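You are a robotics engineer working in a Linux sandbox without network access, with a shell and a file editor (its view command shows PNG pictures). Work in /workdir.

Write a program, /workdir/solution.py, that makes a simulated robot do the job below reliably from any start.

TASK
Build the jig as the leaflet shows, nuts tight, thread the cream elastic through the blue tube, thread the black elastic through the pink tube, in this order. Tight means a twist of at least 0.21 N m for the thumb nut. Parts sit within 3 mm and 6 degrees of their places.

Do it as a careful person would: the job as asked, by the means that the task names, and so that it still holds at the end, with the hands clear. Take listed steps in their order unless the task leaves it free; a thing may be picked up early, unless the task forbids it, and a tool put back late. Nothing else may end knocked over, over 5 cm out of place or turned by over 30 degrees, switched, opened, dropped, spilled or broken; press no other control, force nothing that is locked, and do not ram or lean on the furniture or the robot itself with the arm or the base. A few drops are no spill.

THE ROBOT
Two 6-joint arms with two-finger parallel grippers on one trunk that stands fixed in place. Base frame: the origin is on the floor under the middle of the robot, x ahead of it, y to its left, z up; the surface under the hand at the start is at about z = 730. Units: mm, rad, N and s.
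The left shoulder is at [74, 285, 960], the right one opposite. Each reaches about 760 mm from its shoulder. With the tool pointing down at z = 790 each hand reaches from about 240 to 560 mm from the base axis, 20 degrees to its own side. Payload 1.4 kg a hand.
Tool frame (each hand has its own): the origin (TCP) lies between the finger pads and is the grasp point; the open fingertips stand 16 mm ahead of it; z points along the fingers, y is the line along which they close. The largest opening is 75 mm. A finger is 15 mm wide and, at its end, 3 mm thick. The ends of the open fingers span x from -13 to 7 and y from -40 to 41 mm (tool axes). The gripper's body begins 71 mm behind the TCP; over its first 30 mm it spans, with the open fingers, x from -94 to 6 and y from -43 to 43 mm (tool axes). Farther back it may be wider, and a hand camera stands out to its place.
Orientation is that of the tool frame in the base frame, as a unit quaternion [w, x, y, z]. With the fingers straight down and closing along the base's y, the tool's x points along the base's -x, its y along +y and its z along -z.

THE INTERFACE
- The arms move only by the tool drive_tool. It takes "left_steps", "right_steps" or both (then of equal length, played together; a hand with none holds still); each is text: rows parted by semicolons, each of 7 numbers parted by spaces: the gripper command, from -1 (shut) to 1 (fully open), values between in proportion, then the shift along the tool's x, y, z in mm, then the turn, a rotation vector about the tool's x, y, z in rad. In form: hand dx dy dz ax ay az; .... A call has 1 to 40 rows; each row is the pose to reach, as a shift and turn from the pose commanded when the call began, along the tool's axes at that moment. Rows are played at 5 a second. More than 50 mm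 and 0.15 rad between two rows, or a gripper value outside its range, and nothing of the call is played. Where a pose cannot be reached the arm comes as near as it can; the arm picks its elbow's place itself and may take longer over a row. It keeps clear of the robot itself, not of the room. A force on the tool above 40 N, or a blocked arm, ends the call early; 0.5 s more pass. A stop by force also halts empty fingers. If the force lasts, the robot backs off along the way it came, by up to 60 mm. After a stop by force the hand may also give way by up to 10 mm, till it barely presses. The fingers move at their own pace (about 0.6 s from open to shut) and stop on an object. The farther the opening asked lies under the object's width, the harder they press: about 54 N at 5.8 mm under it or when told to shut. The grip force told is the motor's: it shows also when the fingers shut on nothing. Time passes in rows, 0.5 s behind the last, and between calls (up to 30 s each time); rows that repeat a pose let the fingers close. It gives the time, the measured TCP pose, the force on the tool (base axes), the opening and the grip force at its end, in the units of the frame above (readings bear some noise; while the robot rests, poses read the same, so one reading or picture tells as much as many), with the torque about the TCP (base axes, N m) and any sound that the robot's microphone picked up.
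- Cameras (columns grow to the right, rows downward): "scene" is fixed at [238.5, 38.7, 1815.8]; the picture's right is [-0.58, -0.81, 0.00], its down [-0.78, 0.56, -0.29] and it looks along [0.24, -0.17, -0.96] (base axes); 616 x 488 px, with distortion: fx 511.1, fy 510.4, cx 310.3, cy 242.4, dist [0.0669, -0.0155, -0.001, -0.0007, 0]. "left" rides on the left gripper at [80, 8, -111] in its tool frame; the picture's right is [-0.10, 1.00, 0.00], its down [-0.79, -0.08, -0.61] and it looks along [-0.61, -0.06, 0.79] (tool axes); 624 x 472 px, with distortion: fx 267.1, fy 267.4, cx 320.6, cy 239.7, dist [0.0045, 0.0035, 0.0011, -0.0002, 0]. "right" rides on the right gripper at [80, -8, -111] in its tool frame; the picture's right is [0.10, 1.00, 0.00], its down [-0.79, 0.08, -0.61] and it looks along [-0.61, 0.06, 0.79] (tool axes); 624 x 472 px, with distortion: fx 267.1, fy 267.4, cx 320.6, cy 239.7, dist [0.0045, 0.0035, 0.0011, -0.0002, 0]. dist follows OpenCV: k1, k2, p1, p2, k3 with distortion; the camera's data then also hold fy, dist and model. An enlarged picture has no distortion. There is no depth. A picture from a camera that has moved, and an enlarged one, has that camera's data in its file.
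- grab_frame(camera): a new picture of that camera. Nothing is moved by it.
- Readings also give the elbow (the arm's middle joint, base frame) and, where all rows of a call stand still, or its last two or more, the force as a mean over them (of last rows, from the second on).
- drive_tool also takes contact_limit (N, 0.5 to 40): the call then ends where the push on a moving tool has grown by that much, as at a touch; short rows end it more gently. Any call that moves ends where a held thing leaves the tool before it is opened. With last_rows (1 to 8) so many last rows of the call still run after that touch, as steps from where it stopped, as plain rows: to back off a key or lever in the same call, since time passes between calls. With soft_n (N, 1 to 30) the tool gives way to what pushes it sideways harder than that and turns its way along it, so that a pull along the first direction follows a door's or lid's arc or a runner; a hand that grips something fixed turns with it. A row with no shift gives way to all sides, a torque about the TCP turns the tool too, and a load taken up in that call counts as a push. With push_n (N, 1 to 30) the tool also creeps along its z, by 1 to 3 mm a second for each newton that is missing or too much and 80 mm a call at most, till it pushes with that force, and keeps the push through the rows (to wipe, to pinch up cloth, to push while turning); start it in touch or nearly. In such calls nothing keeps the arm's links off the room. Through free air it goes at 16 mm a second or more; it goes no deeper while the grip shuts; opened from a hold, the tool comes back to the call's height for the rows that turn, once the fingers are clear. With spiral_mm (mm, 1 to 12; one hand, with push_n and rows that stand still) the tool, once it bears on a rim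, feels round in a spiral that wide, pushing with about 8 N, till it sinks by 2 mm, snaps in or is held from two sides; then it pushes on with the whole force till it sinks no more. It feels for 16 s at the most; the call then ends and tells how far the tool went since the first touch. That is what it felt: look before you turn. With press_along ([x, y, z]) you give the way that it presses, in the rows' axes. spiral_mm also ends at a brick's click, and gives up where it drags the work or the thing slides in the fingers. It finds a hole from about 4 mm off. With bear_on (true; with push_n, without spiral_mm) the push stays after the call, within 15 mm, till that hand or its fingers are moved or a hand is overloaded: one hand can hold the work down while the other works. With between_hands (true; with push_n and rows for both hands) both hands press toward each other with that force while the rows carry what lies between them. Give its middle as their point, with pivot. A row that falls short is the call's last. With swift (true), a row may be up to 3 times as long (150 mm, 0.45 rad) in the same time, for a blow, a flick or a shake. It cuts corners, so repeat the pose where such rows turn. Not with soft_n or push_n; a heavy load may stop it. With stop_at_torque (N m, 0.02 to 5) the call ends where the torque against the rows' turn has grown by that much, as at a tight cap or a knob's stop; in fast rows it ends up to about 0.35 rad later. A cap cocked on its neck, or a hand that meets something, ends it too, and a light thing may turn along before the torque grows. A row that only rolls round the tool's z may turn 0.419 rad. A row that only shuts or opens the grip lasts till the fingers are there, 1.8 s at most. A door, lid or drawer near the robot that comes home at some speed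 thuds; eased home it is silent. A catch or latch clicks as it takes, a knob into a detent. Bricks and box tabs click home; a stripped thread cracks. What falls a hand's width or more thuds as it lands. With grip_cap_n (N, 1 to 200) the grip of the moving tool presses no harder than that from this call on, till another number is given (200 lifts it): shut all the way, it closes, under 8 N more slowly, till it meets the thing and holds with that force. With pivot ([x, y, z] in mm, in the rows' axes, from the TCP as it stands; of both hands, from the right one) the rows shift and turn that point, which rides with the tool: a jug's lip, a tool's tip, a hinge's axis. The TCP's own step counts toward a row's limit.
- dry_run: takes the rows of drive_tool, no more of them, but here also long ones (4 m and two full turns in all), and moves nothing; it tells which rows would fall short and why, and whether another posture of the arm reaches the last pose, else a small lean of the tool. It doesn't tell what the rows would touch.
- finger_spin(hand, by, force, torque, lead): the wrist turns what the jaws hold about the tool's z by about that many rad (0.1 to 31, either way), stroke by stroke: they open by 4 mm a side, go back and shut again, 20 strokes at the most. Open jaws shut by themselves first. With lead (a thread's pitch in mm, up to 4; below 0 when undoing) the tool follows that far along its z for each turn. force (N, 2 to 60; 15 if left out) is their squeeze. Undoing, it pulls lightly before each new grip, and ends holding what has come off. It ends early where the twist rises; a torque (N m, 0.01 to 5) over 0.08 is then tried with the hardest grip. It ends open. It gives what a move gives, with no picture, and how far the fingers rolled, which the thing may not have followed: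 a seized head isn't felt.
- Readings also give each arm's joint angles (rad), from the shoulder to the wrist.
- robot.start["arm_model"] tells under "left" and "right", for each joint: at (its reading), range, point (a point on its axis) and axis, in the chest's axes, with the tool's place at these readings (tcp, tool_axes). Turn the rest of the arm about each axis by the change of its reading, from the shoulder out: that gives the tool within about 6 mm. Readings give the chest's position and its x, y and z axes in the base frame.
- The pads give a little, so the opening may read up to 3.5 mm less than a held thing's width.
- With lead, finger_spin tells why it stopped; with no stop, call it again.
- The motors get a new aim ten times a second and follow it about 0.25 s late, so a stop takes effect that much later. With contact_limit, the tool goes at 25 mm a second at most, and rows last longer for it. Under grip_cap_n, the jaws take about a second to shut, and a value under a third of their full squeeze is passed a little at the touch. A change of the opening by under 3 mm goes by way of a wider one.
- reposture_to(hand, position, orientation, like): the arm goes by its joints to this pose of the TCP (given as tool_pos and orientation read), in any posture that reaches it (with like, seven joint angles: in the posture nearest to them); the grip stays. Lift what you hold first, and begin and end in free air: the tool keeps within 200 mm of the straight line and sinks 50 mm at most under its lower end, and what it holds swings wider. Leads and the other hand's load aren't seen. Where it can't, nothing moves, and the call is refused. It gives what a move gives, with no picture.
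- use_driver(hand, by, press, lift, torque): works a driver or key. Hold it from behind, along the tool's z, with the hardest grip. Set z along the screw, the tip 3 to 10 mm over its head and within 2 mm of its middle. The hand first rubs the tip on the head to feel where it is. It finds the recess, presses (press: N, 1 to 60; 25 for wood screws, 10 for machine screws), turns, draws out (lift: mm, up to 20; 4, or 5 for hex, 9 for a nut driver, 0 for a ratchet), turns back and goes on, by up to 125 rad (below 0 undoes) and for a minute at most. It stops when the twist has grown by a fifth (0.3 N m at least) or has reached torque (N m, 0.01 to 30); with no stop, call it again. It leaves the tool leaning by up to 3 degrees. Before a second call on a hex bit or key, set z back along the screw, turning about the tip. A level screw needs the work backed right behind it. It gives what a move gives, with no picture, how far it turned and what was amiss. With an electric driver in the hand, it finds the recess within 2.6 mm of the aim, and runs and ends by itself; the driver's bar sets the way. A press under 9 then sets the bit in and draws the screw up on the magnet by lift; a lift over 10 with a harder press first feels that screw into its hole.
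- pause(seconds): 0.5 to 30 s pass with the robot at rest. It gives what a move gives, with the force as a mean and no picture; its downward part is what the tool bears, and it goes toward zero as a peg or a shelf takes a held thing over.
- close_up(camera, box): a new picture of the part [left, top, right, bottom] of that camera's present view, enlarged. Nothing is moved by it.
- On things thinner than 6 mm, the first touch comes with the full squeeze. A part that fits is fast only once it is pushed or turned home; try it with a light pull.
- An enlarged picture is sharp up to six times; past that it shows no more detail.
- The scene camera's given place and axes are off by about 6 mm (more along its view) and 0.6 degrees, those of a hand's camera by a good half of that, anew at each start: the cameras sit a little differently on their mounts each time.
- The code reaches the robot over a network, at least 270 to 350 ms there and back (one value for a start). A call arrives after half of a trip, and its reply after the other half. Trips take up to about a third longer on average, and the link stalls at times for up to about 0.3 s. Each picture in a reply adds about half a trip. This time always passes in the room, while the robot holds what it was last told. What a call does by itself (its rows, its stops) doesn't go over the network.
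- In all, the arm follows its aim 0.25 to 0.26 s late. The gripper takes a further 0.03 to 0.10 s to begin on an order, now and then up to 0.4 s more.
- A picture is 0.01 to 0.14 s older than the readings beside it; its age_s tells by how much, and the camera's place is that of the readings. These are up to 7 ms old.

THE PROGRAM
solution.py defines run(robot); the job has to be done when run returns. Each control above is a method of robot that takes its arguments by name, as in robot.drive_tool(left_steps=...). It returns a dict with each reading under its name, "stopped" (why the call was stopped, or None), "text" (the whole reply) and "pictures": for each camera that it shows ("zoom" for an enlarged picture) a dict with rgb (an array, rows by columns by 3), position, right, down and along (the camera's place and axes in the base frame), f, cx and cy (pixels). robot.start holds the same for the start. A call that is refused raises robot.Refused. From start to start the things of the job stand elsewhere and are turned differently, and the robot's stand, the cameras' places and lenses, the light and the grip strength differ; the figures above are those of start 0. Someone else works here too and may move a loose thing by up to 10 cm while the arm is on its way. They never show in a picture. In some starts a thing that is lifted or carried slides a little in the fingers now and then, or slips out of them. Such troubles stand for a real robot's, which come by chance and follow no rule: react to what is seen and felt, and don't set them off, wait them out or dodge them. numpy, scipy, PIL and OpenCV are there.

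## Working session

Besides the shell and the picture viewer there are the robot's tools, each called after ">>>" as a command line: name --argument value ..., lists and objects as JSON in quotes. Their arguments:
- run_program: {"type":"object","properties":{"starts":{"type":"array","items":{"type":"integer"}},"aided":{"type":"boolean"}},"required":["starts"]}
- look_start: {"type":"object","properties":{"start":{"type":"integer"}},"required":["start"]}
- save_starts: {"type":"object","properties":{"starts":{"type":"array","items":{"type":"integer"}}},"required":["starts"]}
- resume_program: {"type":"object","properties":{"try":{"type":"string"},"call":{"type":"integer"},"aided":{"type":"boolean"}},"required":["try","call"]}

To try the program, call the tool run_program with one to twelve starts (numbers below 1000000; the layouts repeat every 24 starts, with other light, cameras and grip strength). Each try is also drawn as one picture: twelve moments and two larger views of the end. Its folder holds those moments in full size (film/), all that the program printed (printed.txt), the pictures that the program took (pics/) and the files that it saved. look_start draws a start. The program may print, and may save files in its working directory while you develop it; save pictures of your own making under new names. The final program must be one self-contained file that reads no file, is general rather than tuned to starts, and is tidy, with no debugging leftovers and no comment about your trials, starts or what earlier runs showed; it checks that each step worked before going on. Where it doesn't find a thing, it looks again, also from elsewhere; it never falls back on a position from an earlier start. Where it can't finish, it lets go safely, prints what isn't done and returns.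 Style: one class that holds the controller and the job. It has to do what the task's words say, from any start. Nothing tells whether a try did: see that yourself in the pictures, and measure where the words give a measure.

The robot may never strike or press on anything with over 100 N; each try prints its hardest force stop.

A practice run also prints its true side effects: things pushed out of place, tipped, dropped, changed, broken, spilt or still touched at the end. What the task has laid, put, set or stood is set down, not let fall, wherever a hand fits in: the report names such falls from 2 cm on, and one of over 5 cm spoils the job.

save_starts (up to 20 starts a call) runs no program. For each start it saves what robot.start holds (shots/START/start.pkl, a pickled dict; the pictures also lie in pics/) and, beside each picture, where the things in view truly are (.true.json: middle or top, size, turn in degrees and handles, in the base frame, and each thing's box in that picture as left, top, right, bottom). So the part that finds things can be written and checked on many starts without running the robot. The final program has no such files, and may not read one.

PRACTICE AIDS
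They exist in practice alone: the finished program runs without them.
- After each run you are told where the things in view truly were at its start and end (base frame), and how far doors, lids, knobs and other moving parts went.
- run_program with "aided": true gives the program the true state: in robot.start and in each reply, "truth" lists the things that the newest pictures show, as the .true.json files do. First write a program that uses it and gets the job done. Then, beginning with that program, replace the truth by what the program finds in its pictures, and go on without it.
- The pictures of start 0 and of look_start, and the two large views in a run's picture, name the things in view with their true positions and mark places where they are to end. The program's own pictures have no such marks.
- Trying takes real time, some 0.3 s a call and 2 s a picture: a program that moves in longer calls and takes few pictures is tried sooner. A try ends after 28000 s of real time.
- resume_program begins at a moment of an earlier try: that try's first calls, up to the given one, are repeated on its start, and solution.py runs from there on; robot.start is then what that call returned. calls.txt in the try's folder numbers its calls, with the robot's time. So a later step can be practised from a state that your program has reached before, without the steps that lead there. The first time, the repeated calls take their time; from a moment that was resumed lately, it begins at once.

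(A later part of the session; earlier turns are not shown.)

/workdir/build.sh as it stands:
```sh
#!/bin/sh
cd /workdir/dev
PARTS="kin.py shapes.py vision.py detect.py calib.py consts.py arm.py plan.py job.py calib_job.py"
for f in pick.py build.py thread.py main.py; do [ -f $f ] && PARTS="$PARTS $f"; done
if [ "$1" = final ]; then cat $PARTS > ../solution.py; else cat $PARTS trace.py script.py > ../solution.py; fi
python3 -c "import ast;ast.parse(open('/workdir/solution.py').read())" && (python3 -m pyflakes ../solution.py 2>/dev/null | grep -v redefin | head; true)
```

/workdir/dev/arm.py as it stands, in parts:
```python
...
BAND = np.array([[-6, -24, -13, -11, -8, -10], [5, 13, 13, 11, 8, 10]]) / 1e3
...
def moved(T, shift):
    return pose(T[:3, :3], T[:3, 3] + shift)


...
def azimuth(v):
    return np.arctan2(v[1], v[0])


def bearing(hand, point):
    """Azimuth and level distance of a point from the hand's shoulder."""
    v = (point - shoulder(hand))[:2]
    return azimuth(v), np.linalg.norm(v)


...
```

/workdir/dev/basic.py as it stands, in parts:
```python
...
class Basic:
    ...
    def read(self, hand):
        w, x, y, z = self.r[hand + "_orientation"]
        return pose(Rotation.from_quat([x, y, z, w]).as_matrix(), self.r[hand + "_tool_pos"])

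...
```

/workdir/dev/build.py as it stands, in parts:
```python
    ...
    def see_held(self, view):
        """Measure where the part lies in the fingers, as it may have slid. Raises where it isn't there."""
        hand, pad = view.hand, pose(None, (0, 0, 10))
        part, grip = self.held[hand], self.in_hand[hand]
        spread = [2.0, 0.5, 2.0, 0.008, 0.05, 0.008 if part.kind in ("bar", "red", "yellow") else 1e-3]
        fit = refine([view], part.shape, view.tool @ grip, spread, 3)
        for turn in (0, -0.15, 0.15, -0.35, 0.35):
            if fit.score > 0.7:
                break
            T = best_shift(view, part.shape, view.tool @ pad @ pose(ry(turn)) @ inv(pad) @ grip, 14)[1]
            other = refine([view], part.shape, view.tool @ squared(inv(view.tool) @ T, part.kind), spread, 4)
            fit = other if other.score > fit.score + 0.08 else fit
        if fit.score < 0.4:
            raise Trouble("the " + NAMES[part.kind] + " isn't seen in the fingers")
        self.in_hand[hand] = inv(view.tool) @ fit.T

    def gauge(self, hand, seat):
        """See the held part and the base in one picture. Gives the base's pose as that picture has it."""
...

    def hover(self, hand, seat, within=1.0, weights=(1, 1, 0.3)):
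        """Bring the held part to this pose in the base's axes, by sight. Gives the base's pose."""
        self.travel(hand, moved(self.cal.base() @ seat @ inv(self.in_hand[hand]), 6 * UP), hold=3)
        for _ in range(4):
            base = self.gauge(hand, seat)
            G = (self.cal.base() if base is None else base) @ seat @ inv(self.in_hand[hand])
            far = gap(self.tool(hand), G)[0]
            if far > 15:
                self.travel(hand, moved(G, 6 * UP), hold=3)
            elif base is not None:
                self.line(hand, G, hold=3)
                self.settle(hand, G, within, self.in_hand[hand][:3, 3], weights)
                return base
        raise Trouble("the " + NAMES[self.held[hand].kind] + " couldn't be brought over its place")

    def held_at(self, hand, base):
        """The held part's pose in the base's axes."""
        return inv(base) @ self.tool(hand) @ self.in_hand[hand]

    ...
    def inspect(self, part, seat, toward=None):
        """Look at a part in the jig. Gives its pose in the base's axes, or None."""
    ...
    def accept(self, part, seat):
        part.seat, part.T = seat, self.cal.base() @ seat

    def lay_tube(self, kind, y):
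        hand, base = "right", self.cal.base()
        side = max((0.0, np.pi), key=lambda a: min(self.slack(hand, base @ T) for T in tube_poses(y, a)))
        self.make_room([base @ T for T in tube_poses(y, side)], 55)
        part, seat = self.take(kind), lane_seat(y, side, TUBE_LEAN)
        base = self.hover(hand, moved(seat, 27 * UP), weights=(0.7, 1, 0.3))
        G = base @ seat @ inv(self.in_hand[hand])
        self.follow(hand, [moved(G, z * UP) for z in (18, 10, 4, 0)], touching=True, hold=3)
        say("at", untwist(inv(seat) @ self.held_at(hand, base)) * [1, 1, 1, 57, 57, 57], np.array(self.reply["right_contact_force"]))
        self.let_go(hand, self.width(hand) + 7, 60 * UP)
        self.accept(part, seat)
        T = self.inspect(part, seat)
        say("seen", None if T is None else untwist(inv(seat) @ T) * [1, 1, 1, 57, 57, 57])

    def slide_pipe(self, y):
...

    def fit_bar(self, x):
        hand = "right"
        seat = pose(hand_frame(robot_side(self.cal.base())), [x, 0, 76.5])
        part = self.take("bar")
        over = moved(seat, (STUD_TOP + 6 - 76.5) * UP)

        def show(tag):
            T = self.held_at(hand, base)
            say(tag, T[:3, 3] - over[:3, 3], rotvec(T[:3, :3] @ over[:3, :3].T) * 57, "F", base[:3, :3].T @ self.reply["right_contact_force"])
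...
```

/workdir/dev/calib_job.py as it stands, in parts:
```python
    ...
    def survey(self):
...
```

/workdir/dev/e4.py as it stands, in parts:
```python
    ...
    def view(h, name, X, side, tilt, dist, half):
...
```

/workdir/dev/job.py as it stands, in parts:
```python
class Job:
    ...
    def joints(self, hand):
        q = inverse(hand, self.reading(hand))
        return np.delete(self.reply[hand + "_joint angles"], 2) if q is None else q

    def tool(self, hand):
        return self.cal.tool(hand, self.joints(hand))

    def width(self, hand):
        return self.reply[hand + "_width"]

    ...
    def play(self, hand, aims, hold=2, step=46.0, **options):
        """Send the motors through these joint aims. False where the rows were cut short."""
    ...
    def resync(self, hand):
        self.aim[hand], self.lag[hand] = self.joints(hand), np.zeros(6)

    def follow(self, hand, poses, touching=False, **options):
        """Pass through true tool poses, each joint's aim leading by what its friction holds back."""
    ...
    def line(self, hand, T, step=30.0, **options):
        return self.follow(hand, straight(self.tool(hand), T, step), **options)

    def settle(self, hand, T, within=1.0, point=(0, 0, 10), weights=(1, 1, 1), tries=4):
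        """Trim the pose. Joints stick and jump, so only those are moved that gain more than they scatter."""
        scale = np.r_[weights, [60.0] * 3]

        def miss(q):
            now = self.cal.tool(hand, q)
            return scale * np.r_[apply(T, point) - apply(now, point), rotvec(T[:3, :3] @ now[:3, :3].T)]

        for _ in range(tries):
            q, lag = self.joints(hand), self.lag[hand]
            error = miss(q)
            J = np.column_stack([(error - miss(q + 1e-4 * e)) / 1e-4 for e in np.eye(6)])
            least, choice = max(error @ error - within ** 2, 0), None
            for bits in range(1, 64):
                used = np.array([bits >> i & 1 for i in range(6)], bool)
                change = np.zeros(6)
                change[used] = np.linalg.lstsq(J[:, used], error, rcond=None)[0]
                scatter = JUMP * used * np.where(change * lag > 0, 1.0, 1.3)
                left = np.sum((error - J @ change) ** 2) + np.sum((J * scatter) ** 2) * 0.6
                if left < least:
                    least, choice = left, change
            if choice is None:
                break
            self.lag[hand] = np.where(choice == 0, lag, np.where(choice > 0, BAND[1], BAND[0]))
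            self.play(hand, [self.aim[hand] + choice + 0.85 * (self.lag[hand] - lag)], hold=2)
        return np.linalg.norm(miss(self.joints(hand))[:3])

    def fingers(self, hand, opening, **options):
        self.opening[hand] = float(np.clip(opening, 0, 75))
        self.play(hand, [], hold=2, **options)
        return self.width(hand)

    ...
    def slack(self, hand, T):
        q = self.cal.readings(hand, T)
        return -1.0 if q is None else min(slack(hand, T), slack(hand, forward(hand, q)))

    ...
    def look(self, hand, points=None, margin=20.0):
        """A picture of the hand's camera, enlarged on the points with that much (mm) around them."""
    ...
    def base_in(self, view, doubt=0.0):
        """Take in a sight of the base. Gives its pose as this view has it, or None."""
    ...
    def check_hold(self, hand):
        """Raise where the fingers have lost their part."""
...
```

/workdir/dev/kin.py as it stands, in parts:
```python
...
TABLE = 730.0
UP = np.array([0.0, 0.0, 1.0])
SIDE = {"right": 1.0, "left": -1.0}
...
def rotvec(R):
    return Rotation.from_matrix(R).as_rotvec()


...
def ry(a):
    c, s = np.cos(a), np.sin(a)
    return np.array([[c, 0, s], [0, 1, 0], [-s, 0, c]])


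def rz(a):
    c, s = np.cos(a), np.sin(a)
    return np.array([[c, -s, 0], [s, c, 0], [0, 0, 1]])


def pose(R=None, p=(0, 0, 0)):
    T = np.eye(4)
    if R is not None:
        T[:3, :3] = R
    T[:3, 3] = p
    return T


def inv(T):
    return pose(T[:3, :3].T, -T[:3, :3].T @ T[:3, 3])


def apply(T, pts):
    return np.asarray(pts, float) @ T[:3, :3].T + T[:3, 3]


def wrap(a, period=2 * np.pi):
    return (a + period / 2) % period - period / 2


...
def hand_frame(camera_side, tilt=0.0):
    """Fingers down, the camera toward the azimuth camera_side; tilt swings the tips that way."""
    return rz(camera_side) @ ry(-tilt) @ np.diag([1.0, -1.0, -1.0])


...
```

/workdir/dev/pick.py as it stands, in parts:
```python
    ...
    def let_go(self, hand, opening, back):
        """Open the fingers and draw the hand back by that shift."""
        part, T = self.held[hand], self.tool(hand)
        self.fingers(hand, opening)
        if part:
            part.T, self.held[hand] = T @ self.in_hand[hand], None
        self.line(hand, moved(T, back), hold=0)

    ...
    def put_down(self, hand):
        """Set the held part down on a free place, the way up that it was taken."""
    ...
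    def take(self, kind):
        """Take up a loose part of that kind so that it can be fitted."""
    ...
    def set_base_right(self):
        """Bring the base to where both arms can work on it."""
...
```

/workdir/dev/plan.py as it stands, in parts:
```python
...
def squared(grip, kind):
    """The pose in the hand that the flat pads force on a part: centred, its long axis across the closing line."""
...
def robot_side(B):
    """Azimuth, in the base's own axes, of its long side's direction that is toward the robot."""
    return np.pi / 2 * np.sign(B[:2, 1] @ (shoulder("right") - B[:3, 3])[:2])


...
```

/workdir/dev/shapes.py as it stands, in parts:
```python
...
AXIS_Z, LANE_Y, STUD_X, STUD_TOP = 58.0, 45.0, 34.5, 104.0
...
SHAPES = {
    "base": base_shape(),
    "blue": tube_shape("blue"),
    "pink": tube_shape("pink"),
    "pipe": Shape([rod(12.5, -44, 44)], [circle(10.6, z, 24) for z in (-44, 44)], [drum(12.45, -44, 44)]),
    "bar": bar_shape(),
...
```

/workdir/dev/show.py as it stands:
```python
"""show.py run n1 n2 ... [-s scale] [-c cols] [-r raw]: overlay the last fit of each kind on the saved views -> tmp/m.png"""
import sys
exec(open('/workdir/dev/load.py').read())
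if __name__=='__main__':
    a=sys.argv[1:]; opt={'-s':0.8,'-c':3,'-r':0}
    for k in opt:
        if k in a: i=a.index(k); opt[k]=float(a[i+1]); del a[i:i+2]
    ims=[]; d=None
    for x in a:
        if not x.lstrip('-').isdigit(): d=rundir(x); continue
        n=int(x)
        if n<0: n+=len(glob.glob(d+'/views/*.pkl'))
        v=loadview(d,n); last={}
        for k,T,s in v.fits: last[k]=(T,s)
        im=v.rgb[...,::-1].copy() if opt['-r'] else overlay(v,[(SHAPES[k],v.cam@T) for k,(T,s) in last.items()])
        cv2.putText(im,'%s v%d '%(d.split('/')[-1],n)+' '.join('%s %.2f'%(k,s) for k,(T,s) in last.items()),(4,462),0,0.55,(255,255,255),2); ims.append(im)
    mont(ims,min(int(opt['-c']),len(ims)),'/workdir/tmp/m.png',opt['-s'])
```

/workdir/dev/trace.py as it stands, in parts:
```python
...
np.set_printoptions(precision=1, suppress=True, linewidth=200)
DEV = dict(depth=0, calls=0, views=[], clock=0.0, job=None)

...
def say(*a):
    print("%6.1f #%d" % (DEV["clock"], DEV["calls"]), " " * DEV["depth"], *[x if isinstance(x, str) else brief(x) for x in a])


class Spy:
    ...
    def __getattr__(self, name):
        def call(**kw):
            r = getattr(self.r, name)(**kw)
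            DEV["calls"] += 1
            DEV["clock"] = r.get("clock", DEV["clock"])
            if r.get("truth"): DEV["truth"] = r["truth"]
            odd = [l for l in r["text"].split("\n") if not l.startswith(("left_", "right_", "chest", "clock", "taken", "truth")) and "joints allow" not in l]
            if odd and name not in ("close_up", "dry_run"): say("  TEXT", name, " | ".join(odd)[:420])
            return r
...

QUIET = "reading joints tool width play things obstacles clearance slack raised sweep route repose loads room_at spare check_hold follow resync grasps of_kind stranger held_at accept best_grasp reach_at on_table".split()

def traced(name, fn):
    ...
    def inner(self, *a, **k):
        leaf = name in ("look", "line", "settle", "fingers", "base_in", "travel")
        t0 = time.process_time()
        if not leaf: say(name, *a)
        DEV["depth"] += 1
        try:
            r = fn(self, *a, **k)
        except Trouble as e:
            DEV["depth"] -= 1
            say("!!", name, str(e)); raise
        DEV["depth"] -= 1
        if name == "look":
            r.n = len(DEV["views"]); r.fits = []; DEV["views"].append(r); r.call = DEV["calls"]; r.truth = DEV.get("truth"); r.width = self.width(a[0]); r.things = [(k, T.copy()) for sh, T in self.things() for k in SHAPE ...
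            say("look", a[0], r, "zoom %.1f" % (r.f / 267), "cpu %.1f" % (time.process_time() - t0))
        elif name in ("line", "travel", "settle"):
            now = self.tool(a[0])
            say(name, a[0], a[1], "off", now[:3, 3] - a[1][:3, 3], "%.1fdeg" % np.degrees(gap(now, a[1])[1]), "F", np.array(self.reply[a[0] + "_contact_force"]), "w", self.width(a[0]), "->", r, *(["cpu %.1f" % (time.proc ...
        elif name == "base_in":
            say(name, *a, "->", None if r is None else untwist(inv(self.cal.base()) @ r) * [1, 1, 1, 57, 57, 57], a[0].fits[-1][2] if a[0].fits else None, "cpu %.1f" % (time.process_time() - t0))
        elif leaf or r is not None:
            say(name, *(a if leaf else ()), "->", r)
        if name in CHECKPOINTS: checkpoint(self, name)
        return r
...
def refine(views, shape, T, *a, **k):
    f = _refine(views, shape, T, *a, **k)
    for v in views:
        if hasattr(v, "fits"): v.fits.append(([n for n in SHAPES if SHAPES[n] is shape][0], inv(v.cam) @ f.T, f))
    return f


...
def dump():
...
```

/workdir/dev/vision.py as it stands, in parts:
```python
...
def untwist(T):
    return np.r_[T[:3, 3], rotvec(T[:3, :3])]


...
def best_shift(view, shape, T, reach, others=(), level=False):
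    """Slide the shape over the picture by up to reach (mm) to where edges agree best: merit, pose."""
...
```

```bash
cd /workdir; python3 - <<'E'
p='/workdir/dev/job.py'; s=open(p).read()
s=s.replace('''    def settle(self, hand, T, within=1.0, point=(0, 0, 10), weights=(1, 1, 1), tries=4):
        """Trim the pose. Joints stick and jump, so only those are moved that gain more than they scatter."""
        scale = np.r_[weights, [60.0] * 3]

        def miss(q):
            now = self.cal.tool(hand, q)
            return scale * np.r_[apply(T, point) - apply(now, point), rotvec(T[:3, :3] @ now[:3, :3].T)]
''','''    def settle(self, hand, T, within=1.0, point=(0, 0, 10), weights=np.eye(3), tries=4, lever=60.0):
        """Trim the pose. Joints stick and jump, so only those are moved that gain more than they scatter."""

        def miss(q):
            now = self.cal.tool(hand, q)
            return np.r_[weights @ (apply(T, point) - apply(now, point)), lever * rotvec(T[:3, :3] @ now[:3, :3].T)]
''')
s=s.replace('''    def fingers(self, hand, opening''','''    def nod(self, hand, point):
        """The way (mm per rad) that a point of the tool takes when the shoulder alone lowers the arm."""
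        q = self.joints(hand)
        return (apply(self.cal.tool(hand, q + [0, 1e-3, 0, 0, 0, 0]), point) - apply(self.tool(hand), point)) * 1e3

    def dip(self, hand, depth):
        """Lower the tool by the shoulder alone: with the other joints at rest, its way is known."""
        change = np.eye(6)[1] * depth / -self.nod(hand, (0, 0, 10))[2]
        lag = np.where(change == 0, self.lag[hand], BAND[int(depth > 0)])
        aim, self.lag[hand] = self.aim[hand] + change + lag - self.lag[hand], lag
        return self.play(hand, [(self.aim[hand] + aim) / 2, aim], hold=3)

    def fingers(self, hand, opening''')
open(p,'w').write(s)

p='/workdir/dev/build.py'; s=open(p).read()
a=s.index("        spread = [2.0, 0.5, 2.0, 0.008"); b=s.index("        if fit.score < 0.4:")
s=s[:a]+'''        yaw = 0.008 if part.kind in ("bar", "red", "yellow") else 1e-3
        loose = [2.0, 0.5, 2.0, 0.008, 0.05, yaw]
        firm = [2.0, 0.5, 0.05, 0.008, 1e-3, yaw] if part.kind in ("bar", "nut") else loose
        fit = refine([view], part.shape, view.tool @ grip, firm, 3)
        for turn in (0, -0.15, 0.15, -0.35, 0.35):
            if fit.score > 0.65:
                break
            T = best_shift(view, part.shape, view.tool @ pad @ pose(ry(turn)) @ inv(pad) @ grip, 14)[1]
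            other = refine([view], part.shape, view.tool @ squared(inv(view.tool) @ T, part.kind), loose, 4)
            fit = other if other.score > fit.score + 0.1 + 0.3 * abs(turn) else fit
'''+s[b:]
s=s.replace("def hover(self, hand, seat, within=1.0, weights=(1, 1, 0.3)):","def hover(self, hand, seat, tries=3):")
s=s.replace("self.settle(hand, G, within, self.in_hand[hand][:3, 3], weights)","self.settle(hand, G, 1.0, self.in_hand[hand][:3, 3], np.diag([1, 1, 0.3]), tries)")
s=s.replace(", weights=(0.7, 1, 0.3))",")")
a=s.index("    def fit_bar")
s=s[:a]+'''    def aim_at_stud(self, hand, over):
        """Trim the held part's place by sight till a dip of the arm brings it to over, then dip."""
        for _ in range(7):
            base = self.gauge(hand, over)
            if base is None:
                base = self.hover(hand, moved(over, 5 * UP), 1)
                continue
            point = self.in_hand[hand][:3, 3]
            fall = self.nod(hand, point)
            slant = np.array([[1, 0, -fall[0] / fall[2]], [0, 1, -fall[1] / fall[2]], [0, 0, 1]])
            miss = slant @ (apply(self.tool(hand), point) - apply(base, over[:3, 3]))
            say("miss", base[:3, :3].T @ miss, self.in_hand[hand][:3, 3], rotvec(self.held_at(hand, base)[:3, :3] @ over[:3, :3].T) * 57)
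            if np.hypot(*miss[:2]) < 0.6 and miss[2] > 0.5:
                break
            G = moved(base @ over @ inv(self.in_hand[hand]), fall / fall[2] * 4.5)
            self.settle(hand, G, 0.3, point, slant * [[1], [1], [0.2]], 2, 25.0)
        self.dip(hand, self.held_at(hand, base)[2, 3] - over[2, 3] + 6)
        say("dipped", self.held_at(hand, base)[:3, 3] - over[:3, 3], base[:3, :3].T @ self.reply["right_contact_force"])
        return base

    def fit_bar(self, x):
        hand = "right"
        seat = pose(hand_frame(robot_side(self.cal.base())), [x, 0, 76.5])
        part = self.take("bar")
        over = moved(seat, (STUD_TOP + 6 - 76.5) * UP)
        self.hover(hand, moved(over, 5 * UP), 1)
        for _ in range(6):
            base = self.aim_at_stud(hand, over)
            if self.held_at(hand, base)[2, 3] < over[2, 3] - 3:
                break
            base = self.gauge(hand, over)
            say("stuck", self.held_at(hand, base)[:3, 3] - over[:3, 3])
            self.dip(hand, -11)
        G = base @ seat @ inv(self.in_hand[hand])
        self.follow(hand, [moved(G, z * UP) for z in (18, 10, 4, -2)], touching=True, hold=3)
        say("seated", self.held_at(hand, base)[:3, 3] - seat[:3, 3])
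        self.let_go(hand, self.width(hand) + 8, 50 * UP)
        self.accept(part, seat)
        T = self.inspect(part, seat)
        say("seen", None if T is None else untwist(inv(seat) @ T) * [1, 1, 1, 57, 57, 57])

    def screw_nut(self, x):
        hand = "right"
        seat = pose(hand_frame(robot_side(self.cal.base())) @ ry(np.pi), [x, 0, 90.5])
        part = self.take("nut")
        over = moved(seat, (STUD_TOP + 8 - 90.5) * UP)
        self.hover(hand, moved(over, 5 * UP), 1)
        base = self.aim_at_stud(hand, over)
        base = self.gauge(hand, over)
        say("on stud", self.held_at(hand, base)[:3, 3] - over[:3, 3])
        for _ in range(6):
            self.reply = self.robot.finger_spin(hand=hand, by=31 if _ else 6, force=15, torque=0.3, lead=1.25)
            say("spun", self.held_at(hand, base)[:3, 3] - over[:3, 3], self.joints(hand), self.width(hand))
            self.look(hand, apply(base @ over, part.shape.corners), 45)
            if "torque" in self.reply["text"].split("grasp_force")[-1] and _ > 2:
                break
        self.resync(hand)
        self.let_go(hand, 45, 50 * UP)
        self.accept(part, seat)
        T = self.inspect(part, seat)
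        say("seen", None if T is None else untwist(inv(seat) @ T) * [1, 1, 1, 57, 57, 57])
'''
open(p,'w').write(s)
E
sed -i 's/held_at accept/held_at nod accept/' dev/trace.py
ls runs/014_start9/*.pkl
cat > dev/script.py <<'E'

RESUME = "014_start9/state_168.pkl"


def script(job, resumed):
    if not resumed:
        job.survey()
        job.set_base_right()
        job.lay_tube("blue", -LANE_Y)
        job.lay_tube("pink", LANE_Y)
        job.slide_pipe(-LANE_Y)
        job.slide_pipe(LANE_Y)
    job.fit_bar(STUD_X)
    job.fit_bar(-STUD_X)
    job.screw_nut(STUD_X)
E
./build.sh; sed -n '1,2p;112,114p;166,170p' runs/014_start9/calls.txt
```

```text
runs/014_start9/state_104.pkl
runs/014_start9/state_134.pkl
runs/014_start9/state_168.pkl
runs/014_start9/state_213.pkl
runs/014_start9/state_253.pkl
runs/014_start9/state_77.pkl
1 3.2 s drive_tool
2 5.7 s drive_tool
112 283.9 s drive_tool
113 284.2 s close_up
114 286.3 s drive_tool
166 381.1 s drive_tool
167 383.1 s drive_tool
168 383.6 s close_up
169 387.5 s drive_tool
170 387.9 s close_up
```

>>> resume_program --try "014_start9" --call 168

```text
start 9: the program ran to its end; ended at 467 s after 51 calls; force stops 0; side effects: none; picture: runs/015_start9/film.png
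truly, at the start (base frame, mm): jig base middle [541.0, -177.0, 782.0], turned 92.0 degrees; bunched blue tube middle [586.0, -386.0, 754.0], turned 31.0 degrees; guide pipe middle [621.0, -288.0, 774.0], turned 103.0 degrees; clamp bar middle [389.0, -423.0, 736.0], turned -167.0 degrees; bunched pink tube middle [365.0, -208.0, 754.0], turned -152.0 degrees; guide pipe middle [436.0, -277.0, 774.0], turned -64.0 degrees; clamp bar middle [619.0, -501.0, 736.0], turned 108.0 degrees; thumb nut middle [534.0, -304.0, 738.0], turned -19.0 degrees; thumb nut middle [390.0, -144.0, 738.0], turned 98.0 degrees; cream elastic middle [432.0, 257.0, 732.0]; blue tube top [586.0, -386.0, 754.0], turned 31.0 degrees; black elastic middle [533.0, 224.0, 732.0]; pink tube top [365.0, -208.0, 754.0], turned -152.0 degrees; bodkin middle [434.0, 119.0, 743.0], turned -80.0 degrees; bodkin middle [565.0, 88.0, 732.0], turned -68.0 degrees
truly, at the end (base frame, mm): jig base middle [433.0, -139.0, 782.0], turned 95.0 degrees; clamp bar middle [573.0, -497.0, 736.0], turned 95.0 degrees; cream elastic middle [432.0, 257.0, 732.0]; black elastic middle [533.0, 224.0, 732.0]; bodkin middle [434.0, 119.0, 743.0], turned -80.0 degrees
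```

```bash
cd /workdir; grep -v -E "see_held|gauge|sight|base_in" runs/015_start9/log.txt | cut -c1-200
```

```text
   0.0 #0  fit_bar 34.50
   0.0 #0   take bar
   0.0 #0    pick right bar@389,-423 True
 386.4 #1     travel right [388.6 -422.8 803.5|z 0.00 0.00 -1.00] off [-3.3 -4.  -0. ] 1.0deg F [0.1 0.7 1. ] w 42.20 -> None cpu 0.2
 386.4 #2      look right v0 zoom 1.8 cpu 0.0
 386.4 #2     close_on right bar@389,-423 [389.3 -423.0 748.6|z 0.00 0.00 -1.00]
 395.7 #7      settle right [389.3 -423.0 748.6|z 0.00 0.00 -1.00] off [1.4 0.  2.3] 0.7deg F [ 1.4 -0.1 -0.4] w 42.20 -> 2.72
 397.5 #8      fingers right 0 -> 14.90
 399.0 #9      line right [389.3 -423.0 778.6|z 0.00 0.00 -1.00] off [ 1.4 -1.2  1.5] 0.2deg F [-0.4  0.9 -0.9] w 14.90 -> True
 399.0 #9     close_on -> True
 399.0 #9    pick -> True
 399.0 #9   take -> bar@389,-423
 399.0 #9   hover right [34.5 0.0 115.0|z 0.00 0.00 -1.00] 1
 405.5 #10    travel right [430.7 -103.9 865.7|z 0.01 0.01 -1.00] off [-3.3  3.3 -0.8] 0.5deg F [ 0.   0.4 -0.3] w 14.90 -> None cpu 1.0
 405.5 #11     look right v1 zoom 1.3 cpu 0.0
 407.9 #12    line right [430.2 -105.7 859.8|z 0.01 0.02 -1.00] off [-0.2 -1.9 -2.2] 0.3deg F [0.1 1.  0.4] w 14.90 -> True
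 409.6 #13    settle right [430.2 -105.7 859.8|z 0.01 0.02 -1.00] off [-0.3 -1.6 -1.6] 0.2deg F [ 1.4  1.9 -1.1] w 14.90 -> 1.72
 409.6 #13   hover -> [433.8 -138.7 729.8|z 0.00 -0.01 1.00]
 409.6 #13   aim_at_stud right [34.5 0.0 110.0|z 0.00 0.00 -1.00]
 409.6 #14     look right v2 zoom 1.3 cpu 0.0
 409.6 #14    miss [-1.5  1.8  2.5] [-0.8  0.2 14.7] [ 0.1  0.  -0. ]
 413.4 #16    settle right [432.1 -105.4 860.2|z 0.01 0.02 -1.00] off [-0.7  0.6 -1.8] 0.7deg F [ 2.1  0.9 -0.5] w 14.90 -> 1.07
 413.4 #17     look right v3 zoom 1.3 cpu 0.0
 413.4 #17    miss [1.2 0.5 3.1] [-0.8  0.2 14.7] [-0.4 -0.6  0.2]
 417.1 #19    settle right [432.6 -105.6 859.8|z 0.01 0.02 -1.00] off [-0.5 -0.1 -1.2] 0.8deg F [ 1.   1.1 -0.7] w 14.90 -> 0.36
 417.1 #20     look right v4 zoom 1.3 cpu 0.0
 417.1 #20    miss [0.8 0.1 3.2] [-0.9  0.3 14.7] [-0.5 -0.7  0.1]
 420.9 #22    settle right [432.7 -106.0 859.9|z 0.01 0.02 -1.00] off [-0.7 -0.8 -1.2] 0.7deg F [ 2.4  2.4 -0.8] w 14.90 -> 0.67
 420.9 #23     look right v5 zoom 1.3 cpu 0.0
 420.9 #23    miss [-0.3 -0.3  3.1] [-0.9  0.4 14.7] [-0.7 -0.3  0.2]
 420.9 #23    dip right 9.06
 423.5 #24    dip -> True
 423.5 #24    dipped [-1.1  0.8 -0.8] [ 0.4  0.2 -0.7]
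 423.5 #24   aim_at_stud -> [434.4 -139.9 730.7|z 0.00 -0.00 1.00]
 423.5 #25    look right v6 zoom 1.3 cpu 0.0
 423.5 #25   stuck [-1.1  0.4  0.3]
 423.5 #25   dip right -11
 426.3 #26   dip -> True
 426.3 #26   aim_at_stud right [34.5 0.0 110.0|z 0.00 0.00 -1.00]
 426.3 #27     look right v7 zoom 1.3 cpu 0.0
 426.3 #27    miss [-1.2  0.9  4.9] [-1.   0.5 14.7] [-0.6 -0.1  0.3]
 430.1 #29    settle right [432.4 -105.8 860.1|z 0.01 0.02 -1.00] off [1.9 0.7 0.2] 1.5deg F [ 2.9  1.6 -1.4] w 14.90 -> 2.33
 430.1 #30     look right v8 zoom 1.3 cpu 0.0
 430.1 #30    miss [ 0.4 -1.7  4.9] [-1.   0.4 14.7] [-1.2 -0.4 -0.5]
 433.9 #32    settle right [432.8 -105.6 859.9|z 0.01 0.02 -1.00] off [-2.1 -1.2  0.2] 0.5deg F [ 1.   0.7 -1.1] w 14.90 -> 2.36
 433.9 #33     look right v9 zoom 1.3 cpu 0.0
 433.9 #33    miss [-1.4  1.   4.6] [-1.   0.5 14.7] [-0.5 -0.1 -0. ]
 437.7 #35    settle right [431.7 -105.2 860.0|z 0.01 0.02 -1.00] off [0.9 0.2 0.1] 1.4deg F [2.  0.8 0. ] w 14.90 -> 1.23
 437.7 #36     look right v10 zoom 1.3 cpu 0.0
 437.7 #36    miss [ 0.2 -0.4  4.7] [-1.   0.5 14.7] [-1.  -0.5 -0.6]
 437.7 #36    dip right 10.70
 440.4 #37    dip -> True
 440.4 #37    dipped [ 0.   0.7 -3.3] [-0.1  0.8 -0.1]
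 440.4 #37   aim_at_stud -> [435.1 -138.3 730.4|z 0.00 -0.01 1.00]
 442.8 #38   seated [ 1.6  0.3 -1.1]
 442.8 #38   let_go right 22.90 [ 0.  0. 50.]
 444.3 #39    fingers right 22.90 -> 22.80
 445.7 #40    line right [430.8 -103.7 870.7|z 0.01 0.03 -1.00] off [4.9 0.4 1.1] 1.5deg F [ 0.9  0.3 -0.7] w 22.80 -> True
 445.7 #40   inspect bar@432,-104 [34.5 0.0 76.5|z 0.00 0.00 -1.00]
 445.7 #40    viewpoint right [ 432.9 -118.   806.5] 220 None 1.25
 447.6 #41     travel right [448.8 -111.4 915.5|z 0.17 0.03 -0.98] off [-2.3  0.7  3.5] 0.7deg F [1.4 1.4 0.8] w 22.80 -> None cpu 0.1
 447.6 #42    look right v11 zoom 2.6 cpu 0.0
 447.6 #42    seen_at v11 [435.1 -137.9 730.2|z -0.00 -0.00 1.00] bar@432,-104 [34.5 0.0 76.5|z 0.00 0.00 -1.00]
 447.6 #42    seen_at -> [34.4 -0.6 77.6|z 0.01 0.00 -1.00]
 447.6 #42   inspect -> [34.4 -0.6 77.6|z 0.01 0.00 -1.00]
 447.6 #42   seen [-0.6 -0.1 -1.1 -0.9  0.3  1.3]
 447.6 #42  CHECKPOINT fit_bar 210
 447.6 #42  fit_bar -34.50
 447.6 #42   take bar
 447.6 #42    pick right bar@618,-505 True
 447.6 #42    pick -> False
 447.6 #42    shift bar@618,-505
 447.6 #42     pick right bar@618,-505 False
 447.6 #42      viewpoint right [ 618.1 -505.2  736.1] 210 -2.82 0.85
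 452.8 #43       travel right [586.1 -479.9 829.4|z 0.55 0.03 -0.83] off [-2.4 -6.3  3.7] 1.0deg F [0.9 0.3 0.5] w 42.10 -> None cpu 0.2
 452.8 #44       look right v12 zoom 2.4 cpu 0.0
 456.4 #45      travel right [613.8 -503.9 789.3|z 0.61 0.20 -0.77] off [-1.  -0.8  1.1] 0.5deg F [-2.7  1.5  1.3] w 42.10 -> None cpu 0.1
 456.4 #46       look right v13 zoom 2.1 cpu 0.0
 456.4 #46      close_on right bar@619,-504 [612.5 -506.3 749.7|z 0.61 0.20 -0.77]
 461.1 #48       settle right [612.5 -506.3 749.7|z 0.61 0.20 -0.77] off [0.4 0.7 0.3] 0.4deg F [ 1.2 -0.3  1.1] w 42.10 -> 0.84
 462.6 #49       fingers right 0 -> 14.80
 464.3 #50       line right [612.5 -506.3 779.7|z 0.61 0.20 -0.77] off [ -2.7   1.2 -12.2] 1.6deg F [ 0.3  0.7 -2.8] w 14.80 -> True
 464.3 #50      close_on -> True
 464.3 #50     pick -> True
 464.3 #50     put_down right
 464.3 #50      free_spot right bar@619,-504 [618.6 -504.3 737.1|z 0.00 -0.00 -1.00]
 464.3 #50      free_spot -> [435.0 -500.0 737.1|z -0.00 -0.00 -1.00]
 467.0 #51         TEXT drive_tool stopped in row 9 (right hand): the held thing left the tool; the commanded pose is now the measured one
 467.0 #51      !! travel the clamp bar slipped out of the fingers
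 467.0 #51     !! put_down the clamp bar slipped out of the fingers
 467.0 #51    !! shift the clamp bar slipped out of the fingers
 467.0 #51   !! take the clamp bar slipped out of the fingers
 467.0 #51  !! fit_bar the clamp bar slipped out of the fingers
Traceback (most recent call last):
  File "solution.py", line 2015, in run
    script(job, resumed)
    ~~~~~~^^^^^^^^^^^^^^
  File "solution.py", line 2034, in script
    job.fit_bar(-STUD_X)
    ~~~~~~~~~~~^^^^^^^^^
  File "solution.py", line 1937, in inner
    r = fn(self, *a, **k)
  File "solution.py", line 1847, in fit_bar
    part = self.take("bar")
  File "solution.py", line 1937, in inner
    r = fn(self, *a, **k)
  File "solution.py", line 1570, in take
    self.shift(loose[0])
    ~~~~~~~~~~^^^^^^^^^^
  File "solution.py", line 1937, in inner
    r = fn(self, *a, **k)
  File "solution.py", line 1556, in shift
    return self.put_down("right")
           ~~~~~~~~~~~~~^^^^^^^^^
  File "solution.py", line 1937, in inner
    r = fn(self, *a, **k)
  File "solution.py", line 1545, in put_down
    self.travel(hand, moved(G, 30 * UP))
    ~~~~~~~~~~~^^^^^^^^^^^^^^^^^^^^^^^^^
  File "solution.py", line 1937, in inner
    r = fn(self, *a, **k)
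  File "solution.py", line 1158, in travel
    self.check_hold(hand)
    ~~~~~~~~~~~~~~~^^^^^^
  File "solution.py", line 1234, in check_hold
    raise Trouble("the " + NAMES[part.kind] + " slipped out of the fingers")
<run_path>.Trouble: the clamp bar slipped out of the fingers

 467.0 #51  END cpu 8 blue@480,-135 pink@390,-143 pipe@480,-135 pipe@390,-143
 467.0 #51  bar@432,-104 bar@500,-508 nut@464,-364 nut@535,-306
 467.0 #51  base [434.7 -138.6 730.0|z 0.00 0.00 1.00] 94.95 x [ 0.3 -0.3  0.1 -0.3  1.5  2.6] [-2.4 -2.7 -4.8]
```

```bash
cd /workdir; cat > dev/main.py <<'E'

    # ------------------------------------------------------------ the job as a whole

    def free_hands(self):
        """Set down what the hands hold, and lift them clear."""
        for hand in SIDE:
            try:
                self.check_hold(hand)
                if self.held[hand]:
                    self.line(hand, moved(self.tool(hand), 40 * UP))
                    self.put_down(hand)
                elif self.tool(hand)[2, 3] < TABLE + 130:
                    self.line(hand, moved(self.tool(hand), 50 * UP))
            except Trouble as trouble:
                print(trouble)

    def persist(self, step, *args):
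        """Do a step; where it goes wrong, tidy up and begin it again."""
        for tries_left in range(5, -1, -1):
            try:
                return step(*args)
            except Trouble as trouble:
                print(trouble)
                self.free_hands()
                if not tries_left:
                    raise


def run(robot):
    pass
E
python3 - <<'E'
p='/workdir/dev/build.py'; s=open(p).read()
s=s.replace('''        self.dip(hand, self.held_at(hand, base)[2, 3] - over[2, 3] + 6)
        say("dipped", self.held_at(hand, base)[:3, 3] - over[:3, 3], base[:3, :3].T @ self.reply["right_contact_force"])
''','''        free = self.reply[hand + "_contact_force"][2]
        for _ in range(5):
            height = self.held_at(hand, base)[2, 3] - over[2, 3]
            if height < -5 or self.reply[hand + "_contact_force"][2] > max(free, 0) + 3.5:
                break
            self.dip(hand, max(height, -2) + 7)
            say("dipped", self.held_at(hand, base)[:3, 3] - over[:3, 3], base[:3, :3].T @ self.reply["right_contact_force"])
''')
s=s.replace("< over[2, 3] - 3:","< over[2, 3] - 4:")
s=s.replace("self.dip(hand, -11)","self.dip(hand, -14)")
open(p,'w').write(s)
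p='/workdir/dev/trace.py'; s=open(p).read()
s=s.replace('''            r = getattr(self.r, name)(**kw)
''','''            r = getattr(self.r, name)(**kw)
            if name != "close_up":
                with open("calls.pkl", "ab") as f: pickle.dump((name, kw, {k: v for k, v in r.items() if k not in ("pictures", "truth")}, DEV["stack"][-1:]), f)
''')
s=s.replace('DEV = dict(depth=0,','DEV = dict(stack=[], depth=0,')
s=s.replace('''        try:
            r = fn(self, *a, **k)
        except Trouble as e:
            DEV["depth"] -= 1
            say("!!", name, str(e)); raise
''','''        DEV["stack"].append(name)
        try:
            r = fn(self, *a, **k)
        except Trouble as e:
            DEV["depth"] -= 1
            say("!!", name, str(e)); raise
        finally:
            DEV["stack"].pop()
''')
s=s.replace('held_at nod accept','held_at nod persist accept').replace('leaf = name in ("look",','leaf = name in ("dip", "look",')
open(p,'w').write(s)
E
cat > dev/script.py <<'E'

RESUME = "015_start9/state_210.pkl"


def script(job, resumed):
    steps = [(job.survey,), (job.set_base_right,), (job.lay_tube, "blue", -LANE_Y), (job.lay_tube, "pink", LANE_Y),
             (job.slide_pipe, -LANE_Y), (job.slide_pipe, LANE_Y), (job.fit_bar, STUD_X), (job.fit_bar, -STUD_X),
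             (job.screw_nut, STUD_X)]
    for step in steps[2 + sum(p.seat is not None for p in job.parts) if resumed else 0:]:
        job.persist(*step)
E
./build.sh
```

```text
(no output)
```

>>> resume_program --try "015_start9" --call 210

```text
start 9: the program ran to its end; ended at 733 s after 66 calls; force stops 0; side effects: none; picture: runs/016_start9/film.png
truly, at the start (base frame, mm): jig base middle [541.0, -177.0, 782.0], turned 92.0 degrees; bunched blue tube middle [586.0, -386.0, 754.0], turned 31.0 degrees; guide pipe middle [621.0, -288.0, 774.0], turned 103.0 degrees; clamp bar middle [389.0, -423.0, 736.0], turned -167.0 degrees; bunched pink tube middle [365.0, -208.0, 754.0], turned -152.0 degrees; guide pipe middle [436.0, -277.0, 774.0], turned -64.0 degrees; clamp bar middle [619.0, -501.0, 736.0], turned 108.0 degrees; thumb nut middle [534.0, -304.0, 738.0], turned -19.0 degrees; thumb nut middle [390.0, -144.0, 738.0], turned 98.0 degrees; cream elastic middle [432.0, 257.0, 732.0]; blue tube top [586.0, -386.0, 754.0], turned 31.0 degrees; black elastic middle [533.0, 224.0, 732.0]; pink tube top [365.0, -208.0, 754.0], turned -152.0 degrees; bodkin middle [434.0, 119.0, 743.0], turned -80.0 degrees; bodkin middle [565.0, 88.0, 732.0], turned -68.0 degrees
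truly, at the end (base frame, mm): jig base middle [431.0, -139.0, 782.0], turned 92.0 degrees; bunched blue tube middle [476.0, -139.0, 788.0], turned 180.0 degrees; guide pipe middle [386.0, -140.0, 788.0], turned 2.0 degrees; clamp bar middle [430.0, -104.0, 806.0], turned -92.0 degrees; bunched pink tube middle [385.0, -142.0, 788.0], turned 2.0 degrees; guide pipe middle [476.0, -134.0, 788.0], turned 2.0 degrees; clamp bar middle [433.0, -173.0, 806.0], turned 92.0 degrees; thumb nut middle [534.0, -304.0, 738.0], turned -19.0 degrees; thumb nut middle [430.0, -104.0, 825.0], turned 110.0 degrees; cream elastic middle [432.0, 257.0, 732.0]; blue tube top [476.0, -139.0, 788.0], turned 180.0 degrees; black elastic middle [533.0, 224.0, 732.0]; pink tube top [385.0, -142.0, 788.0], turned 2.0 degrees; bodkin middle [434.0, 119.0, 743.0], turned -80.0 degrees; bodkin middle [565.0, 88.0, 732.0], turned -68.0 degrees; leaflet middle [787.0, -108.0, 863.0], turned -100.0 degrees
```

```bash
cd /workdir; grep -E "miss|dipped|stuck|seated|seen \[|spun|on stud|TEXT|!!|CHECK|Error" runs/016_start9/log.txt | cut -c1-420
```

```text
 492.3 #23    miss [-1.8  1.6  4.7] [-0.6  0.6 11.3] [ 0.1 -0.4 -0.3]
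 496.0 #26    miss [ 0.1 -0.3  4.7] [-0.7  0.4 11.3] [-0.2 -1.3 -0. ]
 498.7 #27    dipped [ 0.3  1.5 -3.7] [-0.3  0.6  1.4]
 500.6 #28    dipped [-0.2  1.7 -9.1] [ 0.2 -0.   0.7]
 502.9 #29   seated [ 1.  -0.9  1.8]
 507.6 #33   seen [-1.5  0.6 -1.2  0.3 -0.5 -0.1]
 507.6 #33  CHECKPOINT fit_bar 243
 532.4 #46    miss [-1.6  0.4  2.9] [ 0.8  0.5 10.2] [ 0.1 -0.1  0.3]
 536.3 #49    miss [-0.7  0.2  2.8] [ 0.8  0.5 10.2] [ 0.2 -0.1 -0.7]
 538.6 #51    miss [-0.5  0.4  2.9] [ 0.8  0.5 10.2] [ 0.3 -0.2 -0.8]
 541.4 #52    dipped [-0.1  1.  -1.1] [-0.2  0.7 -0.2]
 543.3 #53    dipped [ 0.5  1.3 -6.2] [-0.7  0.4  0.1]
 543.3 #54   on stud [ 0.7  1.3 -5. ]
 575.9 #55     TEXT finger_spin fingers rolled: 6.004 | strokes: 3
 575.9 #55   spun [ -5.   21.8 -23.3] [ 0.5  0.9  1.2  1.2  1.5 -0.1] 45.30
 654.4 #57     TEXT finger_spin fingers rolled: 2.583 | strokes: 5 | stopped: the twist at the wrist rose to the torque asked for
 654.4 #57   spun [  7.9   6.4 -32.8] [0.4 0.9 1.2 1.1 1.5 0.8] 75.10
 674.8 #59     TEXT finger_spin fingers rolled: 0.105 | strokes: 2 | stopped: the twist at the wrist rose to the torque asked for
 674.8 #59   spun [  2.2   7.9 -28.7] [0.4 0.9 1.2 1.2 1.5 0.9] 44.80
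 727.1 #61     TEXT finger_spin fingers rolled: 2.461 | strokes: 4 | stopped: the twist at the wrist rose to the torque asked for
 727.1 #61   spun [  1.3   5.2 -29.5] [0.4 0.9 1.2 1.2 1.5 1. ] 75.00
 732.6 #66   seen [ 6.2 -2.5  0.5  0.   0.1  0. ]
 732.6 #66  CHECKPOINT screw_nut 276
```

```bash
cd /workdir; python3 dev/show.py s9 -7 -6 -5 -4 -3 -1 -r 1 -c 3 -s 0.8; cat > tmp/a.py <<'E'
import pickle
f=open('/workdir/runs/016_start9/calls.pkl','rb')
while True:
    try: n,kw,r,st=pickle.load(f)
    except EOFError: break
    if n=='finger_spin' or st==['dip']: print(n,kw if n!='drive_tool' else '',r['clock'],r['right_tool_pos'],r['right_contact_force'],r['right_moment'],r['right_width'], [k for k in r if not k.startswith(('left','right','chest'))] if n!='drive_tool' else '')
E
python3 tmp/a.py
```

```text
drive_tool  498.7 [434.4, -173.4, 849.2] [-0.6, -0.3, 1.4] [0.03, 0.06, -0.03] 15.0 
drive_tool  500.6 [434.3, -173.9, 843.8] [0.0, 0.2, 0.7] [-0.03, 0.02, -0.02] 15.0 
drive_tool  541.4 [429.9, -104.0, 852.7] [-0.7, -0.3, -0.2] [-0.02, -0.01, 0.01] 29.0 
drive_tool  543.3 [429.5, -103.4, 847.6] [-0.3, -0.7, 0.1] [-0.01, 0.01, 0.04] 29.0 
finger_spin {'hand': 'right', 'by': 6, 'force': 15, 'torque': 0.3, 'lead': 1.25} 575.9 [411.3, -110.2, 828.9] [-0.8, 0.0, -0.4] [-0.01, 0.0, 0.04] 45.3 ['stopped', 'text', 'clock', 'fingers rolled', 'strokes']
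finger_spin {'hand': 'right', 'by': 31, 'force': 15, 'torque': 0.3, 'lead': 1.25} 654.4 [423.7, -97.4, 820.4] [-0.3, 0.4, 0.6] [0.01, 0.01, 0.0] 75.1 ['stopped', 'text', 'clock', 'fingers rolled', 'strokes']
finger_spin {'hand': 'right', 'by': 31, 'force': 15, 'torque': 0.3, 'lead': 1.25} 674.8 [422.4, -102.5, 824.7] [-1.4, -1.5, -0.3] [0.02, -0.01, 0.03] 44.8 ['stopped', 'text', 'clock', 'fingers rolled', 'strokes']
finger_spin {'hand': 'right', 'by': 31, 'force': 15, 'torque': 0.3, 'lead': 1.25} 727.1 [425.1, -103.2, 823.9] [-0.3, -0.6, -0.1] [0.03, -0.03, 0.01] 75.0 ['stopped', 'text', 'clock', 'fingers rolled', 'strokes']
```

View /workdir/tmp/m.png

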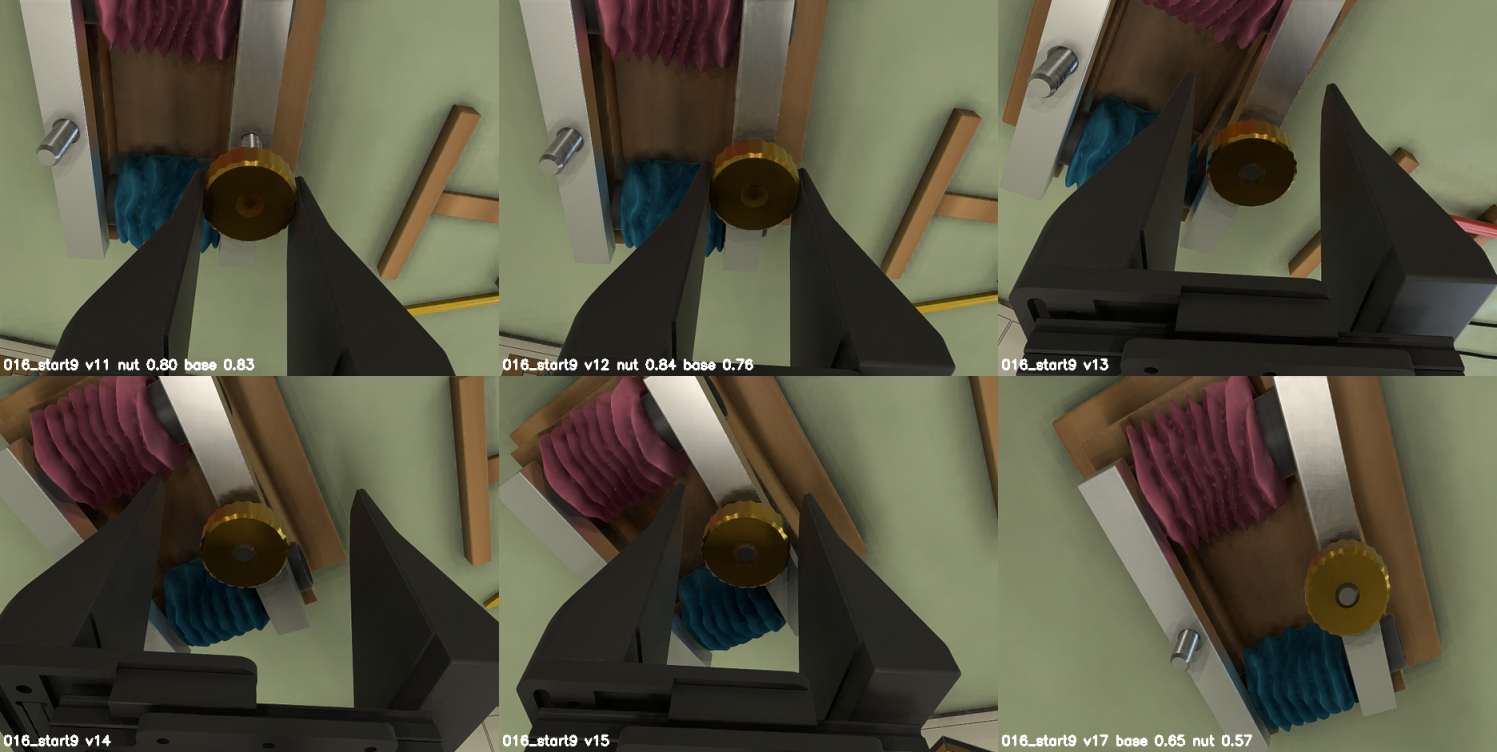

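```bash
cd /workdir
python3 - <<'E'
p='/workdir/dev/build.py'; s=open(p).read()
a=s.index("    def screw_nut")
s=s[:a]+'''    def roll(self, hand, centre, by, step=0.13, sink=0.0, **options):
        """Turn the tool clockwise about the upright through centre. Gives how far it got."""
        T, n = self.tool(hand), int(abs(by) / step) + 1
        about = [pose(rz(-by * t), centre - sink * t * UP) @ pose(None, -centre) @ T for t in np.arange(1, n + 1) / n]
        self.follow(hand, about, touching=True, **options)
        return wrap(azimuth(T[:3, 0]) - azimuth(self.tool(hand)[:3, 0]) - by / 2) + by / 2

    def twist_felt(self, hand):
        return self.reply[hand + "_moment"][2]

    def screw_nut(self, x):
        hand = "right"
        seat = pose(hand_frame(robot_side(self.cal.base())) @ ry(np.pi), [x, 0, 90.5])
        part = self.take("nut")
        over = moved(seat, (STUD_TOP + 8 - 90.5) * UP)
        self.hover(hand, moved(over, 5 * UP), 1)
        base = self.aim_at_stud(hand, over)
        G = base @ seat @ inv(self.in_hand[hand])
        self.follow(hand, [moved(G, z * UP) for z in (10, 5, 0)], touching=True, hold=3)
        say("down", self.held_at(hand, base)[:3, 3] - seat[:3, 3], np.array(self.reply["right_contact_force"]))
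        base = self.gauge(hand, seat)
        at = self.held_at(hand, base)
        say("on stud", at[:3, 3] - seat[:3, 3])
        self.line(hand, self.tool(hand), touching=True)
        self.fingers(hand, 54)
        self.held[hand] = None
        self.accept(part, pose(seat[:3, :3], [x, 0, at[2, 3]]))
        for _ in range(14):
            centre = part.T[:3, 3]
            G = pose(hand_frame(bearing(hand, centre)[0] + np.pi), centre + 14 * UP)
            reach = [a for a in np.arange(-16, 17) * 0.11 if self.slack(hand, G @ pose(rz(a))) > 0.08]
            G = G @ pose(rz(reach[0]))
            self.opening[hand] = 54
            self.line(hand, G, hold=3)
            view = self.look(hand, apply(self.cal.base(), SHAPES["base"].corners), 0)
            base = self.base_in(view, 0.05)
            fit = refine([view], part.shape, base @ part.seat, [0.3, 0.3, 2, 0.005, 0.005, 1e-3], 3)
            T = inv(base) @ fit.T
            say("nut", T[:3, 3] - seat[:3, 3], fit.score, [t for t in DEV.get("truth") or [] if "nut" in t["name"] and t["centre"][2] > 800].__repr__())
            self.accept(part, pose(seat[:3, :3], [x, 0, T[2, 3]]))
            G = pose(G[:3, :3], fit.T[:3, 3] + 14 * UP)
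            self.settle(hand, G, 1.8, tries=2)
            self.fingers(hand, 0)
            got = self.roll(hand, fit.T[:3, 3], reach[-1] - reach[0], sink=0.6, stop_at_torque=0.25)
            say("rolled", got, reach[-1] - reach[0], self.twist_felt(hand), np.array(self.reply["right_contact_force"]), self.tool(hand)[:3, 3] - G[:3, 3], self.width(hand))
            if got < reach[-1] - reach[0] - 0.2:
                for _ in range(6):
                    got = self.roll(hand, fit.T[:3, 3], 0.04, hold=3)
                    say("more", got, self.twist_felt(hand), np.array(self.reply["right_contact_force"]))
                    if abs(self.twist_felt(hand)) > 0.4:
                        break
                break
            self.fingers(hand, 54)
        self.let_go(hand, 54, 50 * UP)
        self.accept(part, seat)
        T = self.inspect(part, seat)
        say("seen", None if T is None else untwist(inv(seat) @ T) * [1, 1, 1, 57, 57, 57], repr([t for t in DEV.get("truth") or [] if "nut" in t["name"] and t["centre"][2] > 800]))
'''
open(p,'w').write(s)
E
sed -i 's/held_at nod/held_at twist_felt roll nod/' dev/trace.py; sed -i 's#^RESUME.*#RESUME = "016_start9/state_243.pkl"#' dev/script.py; ./build.sh
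```

```text
(no output)
```

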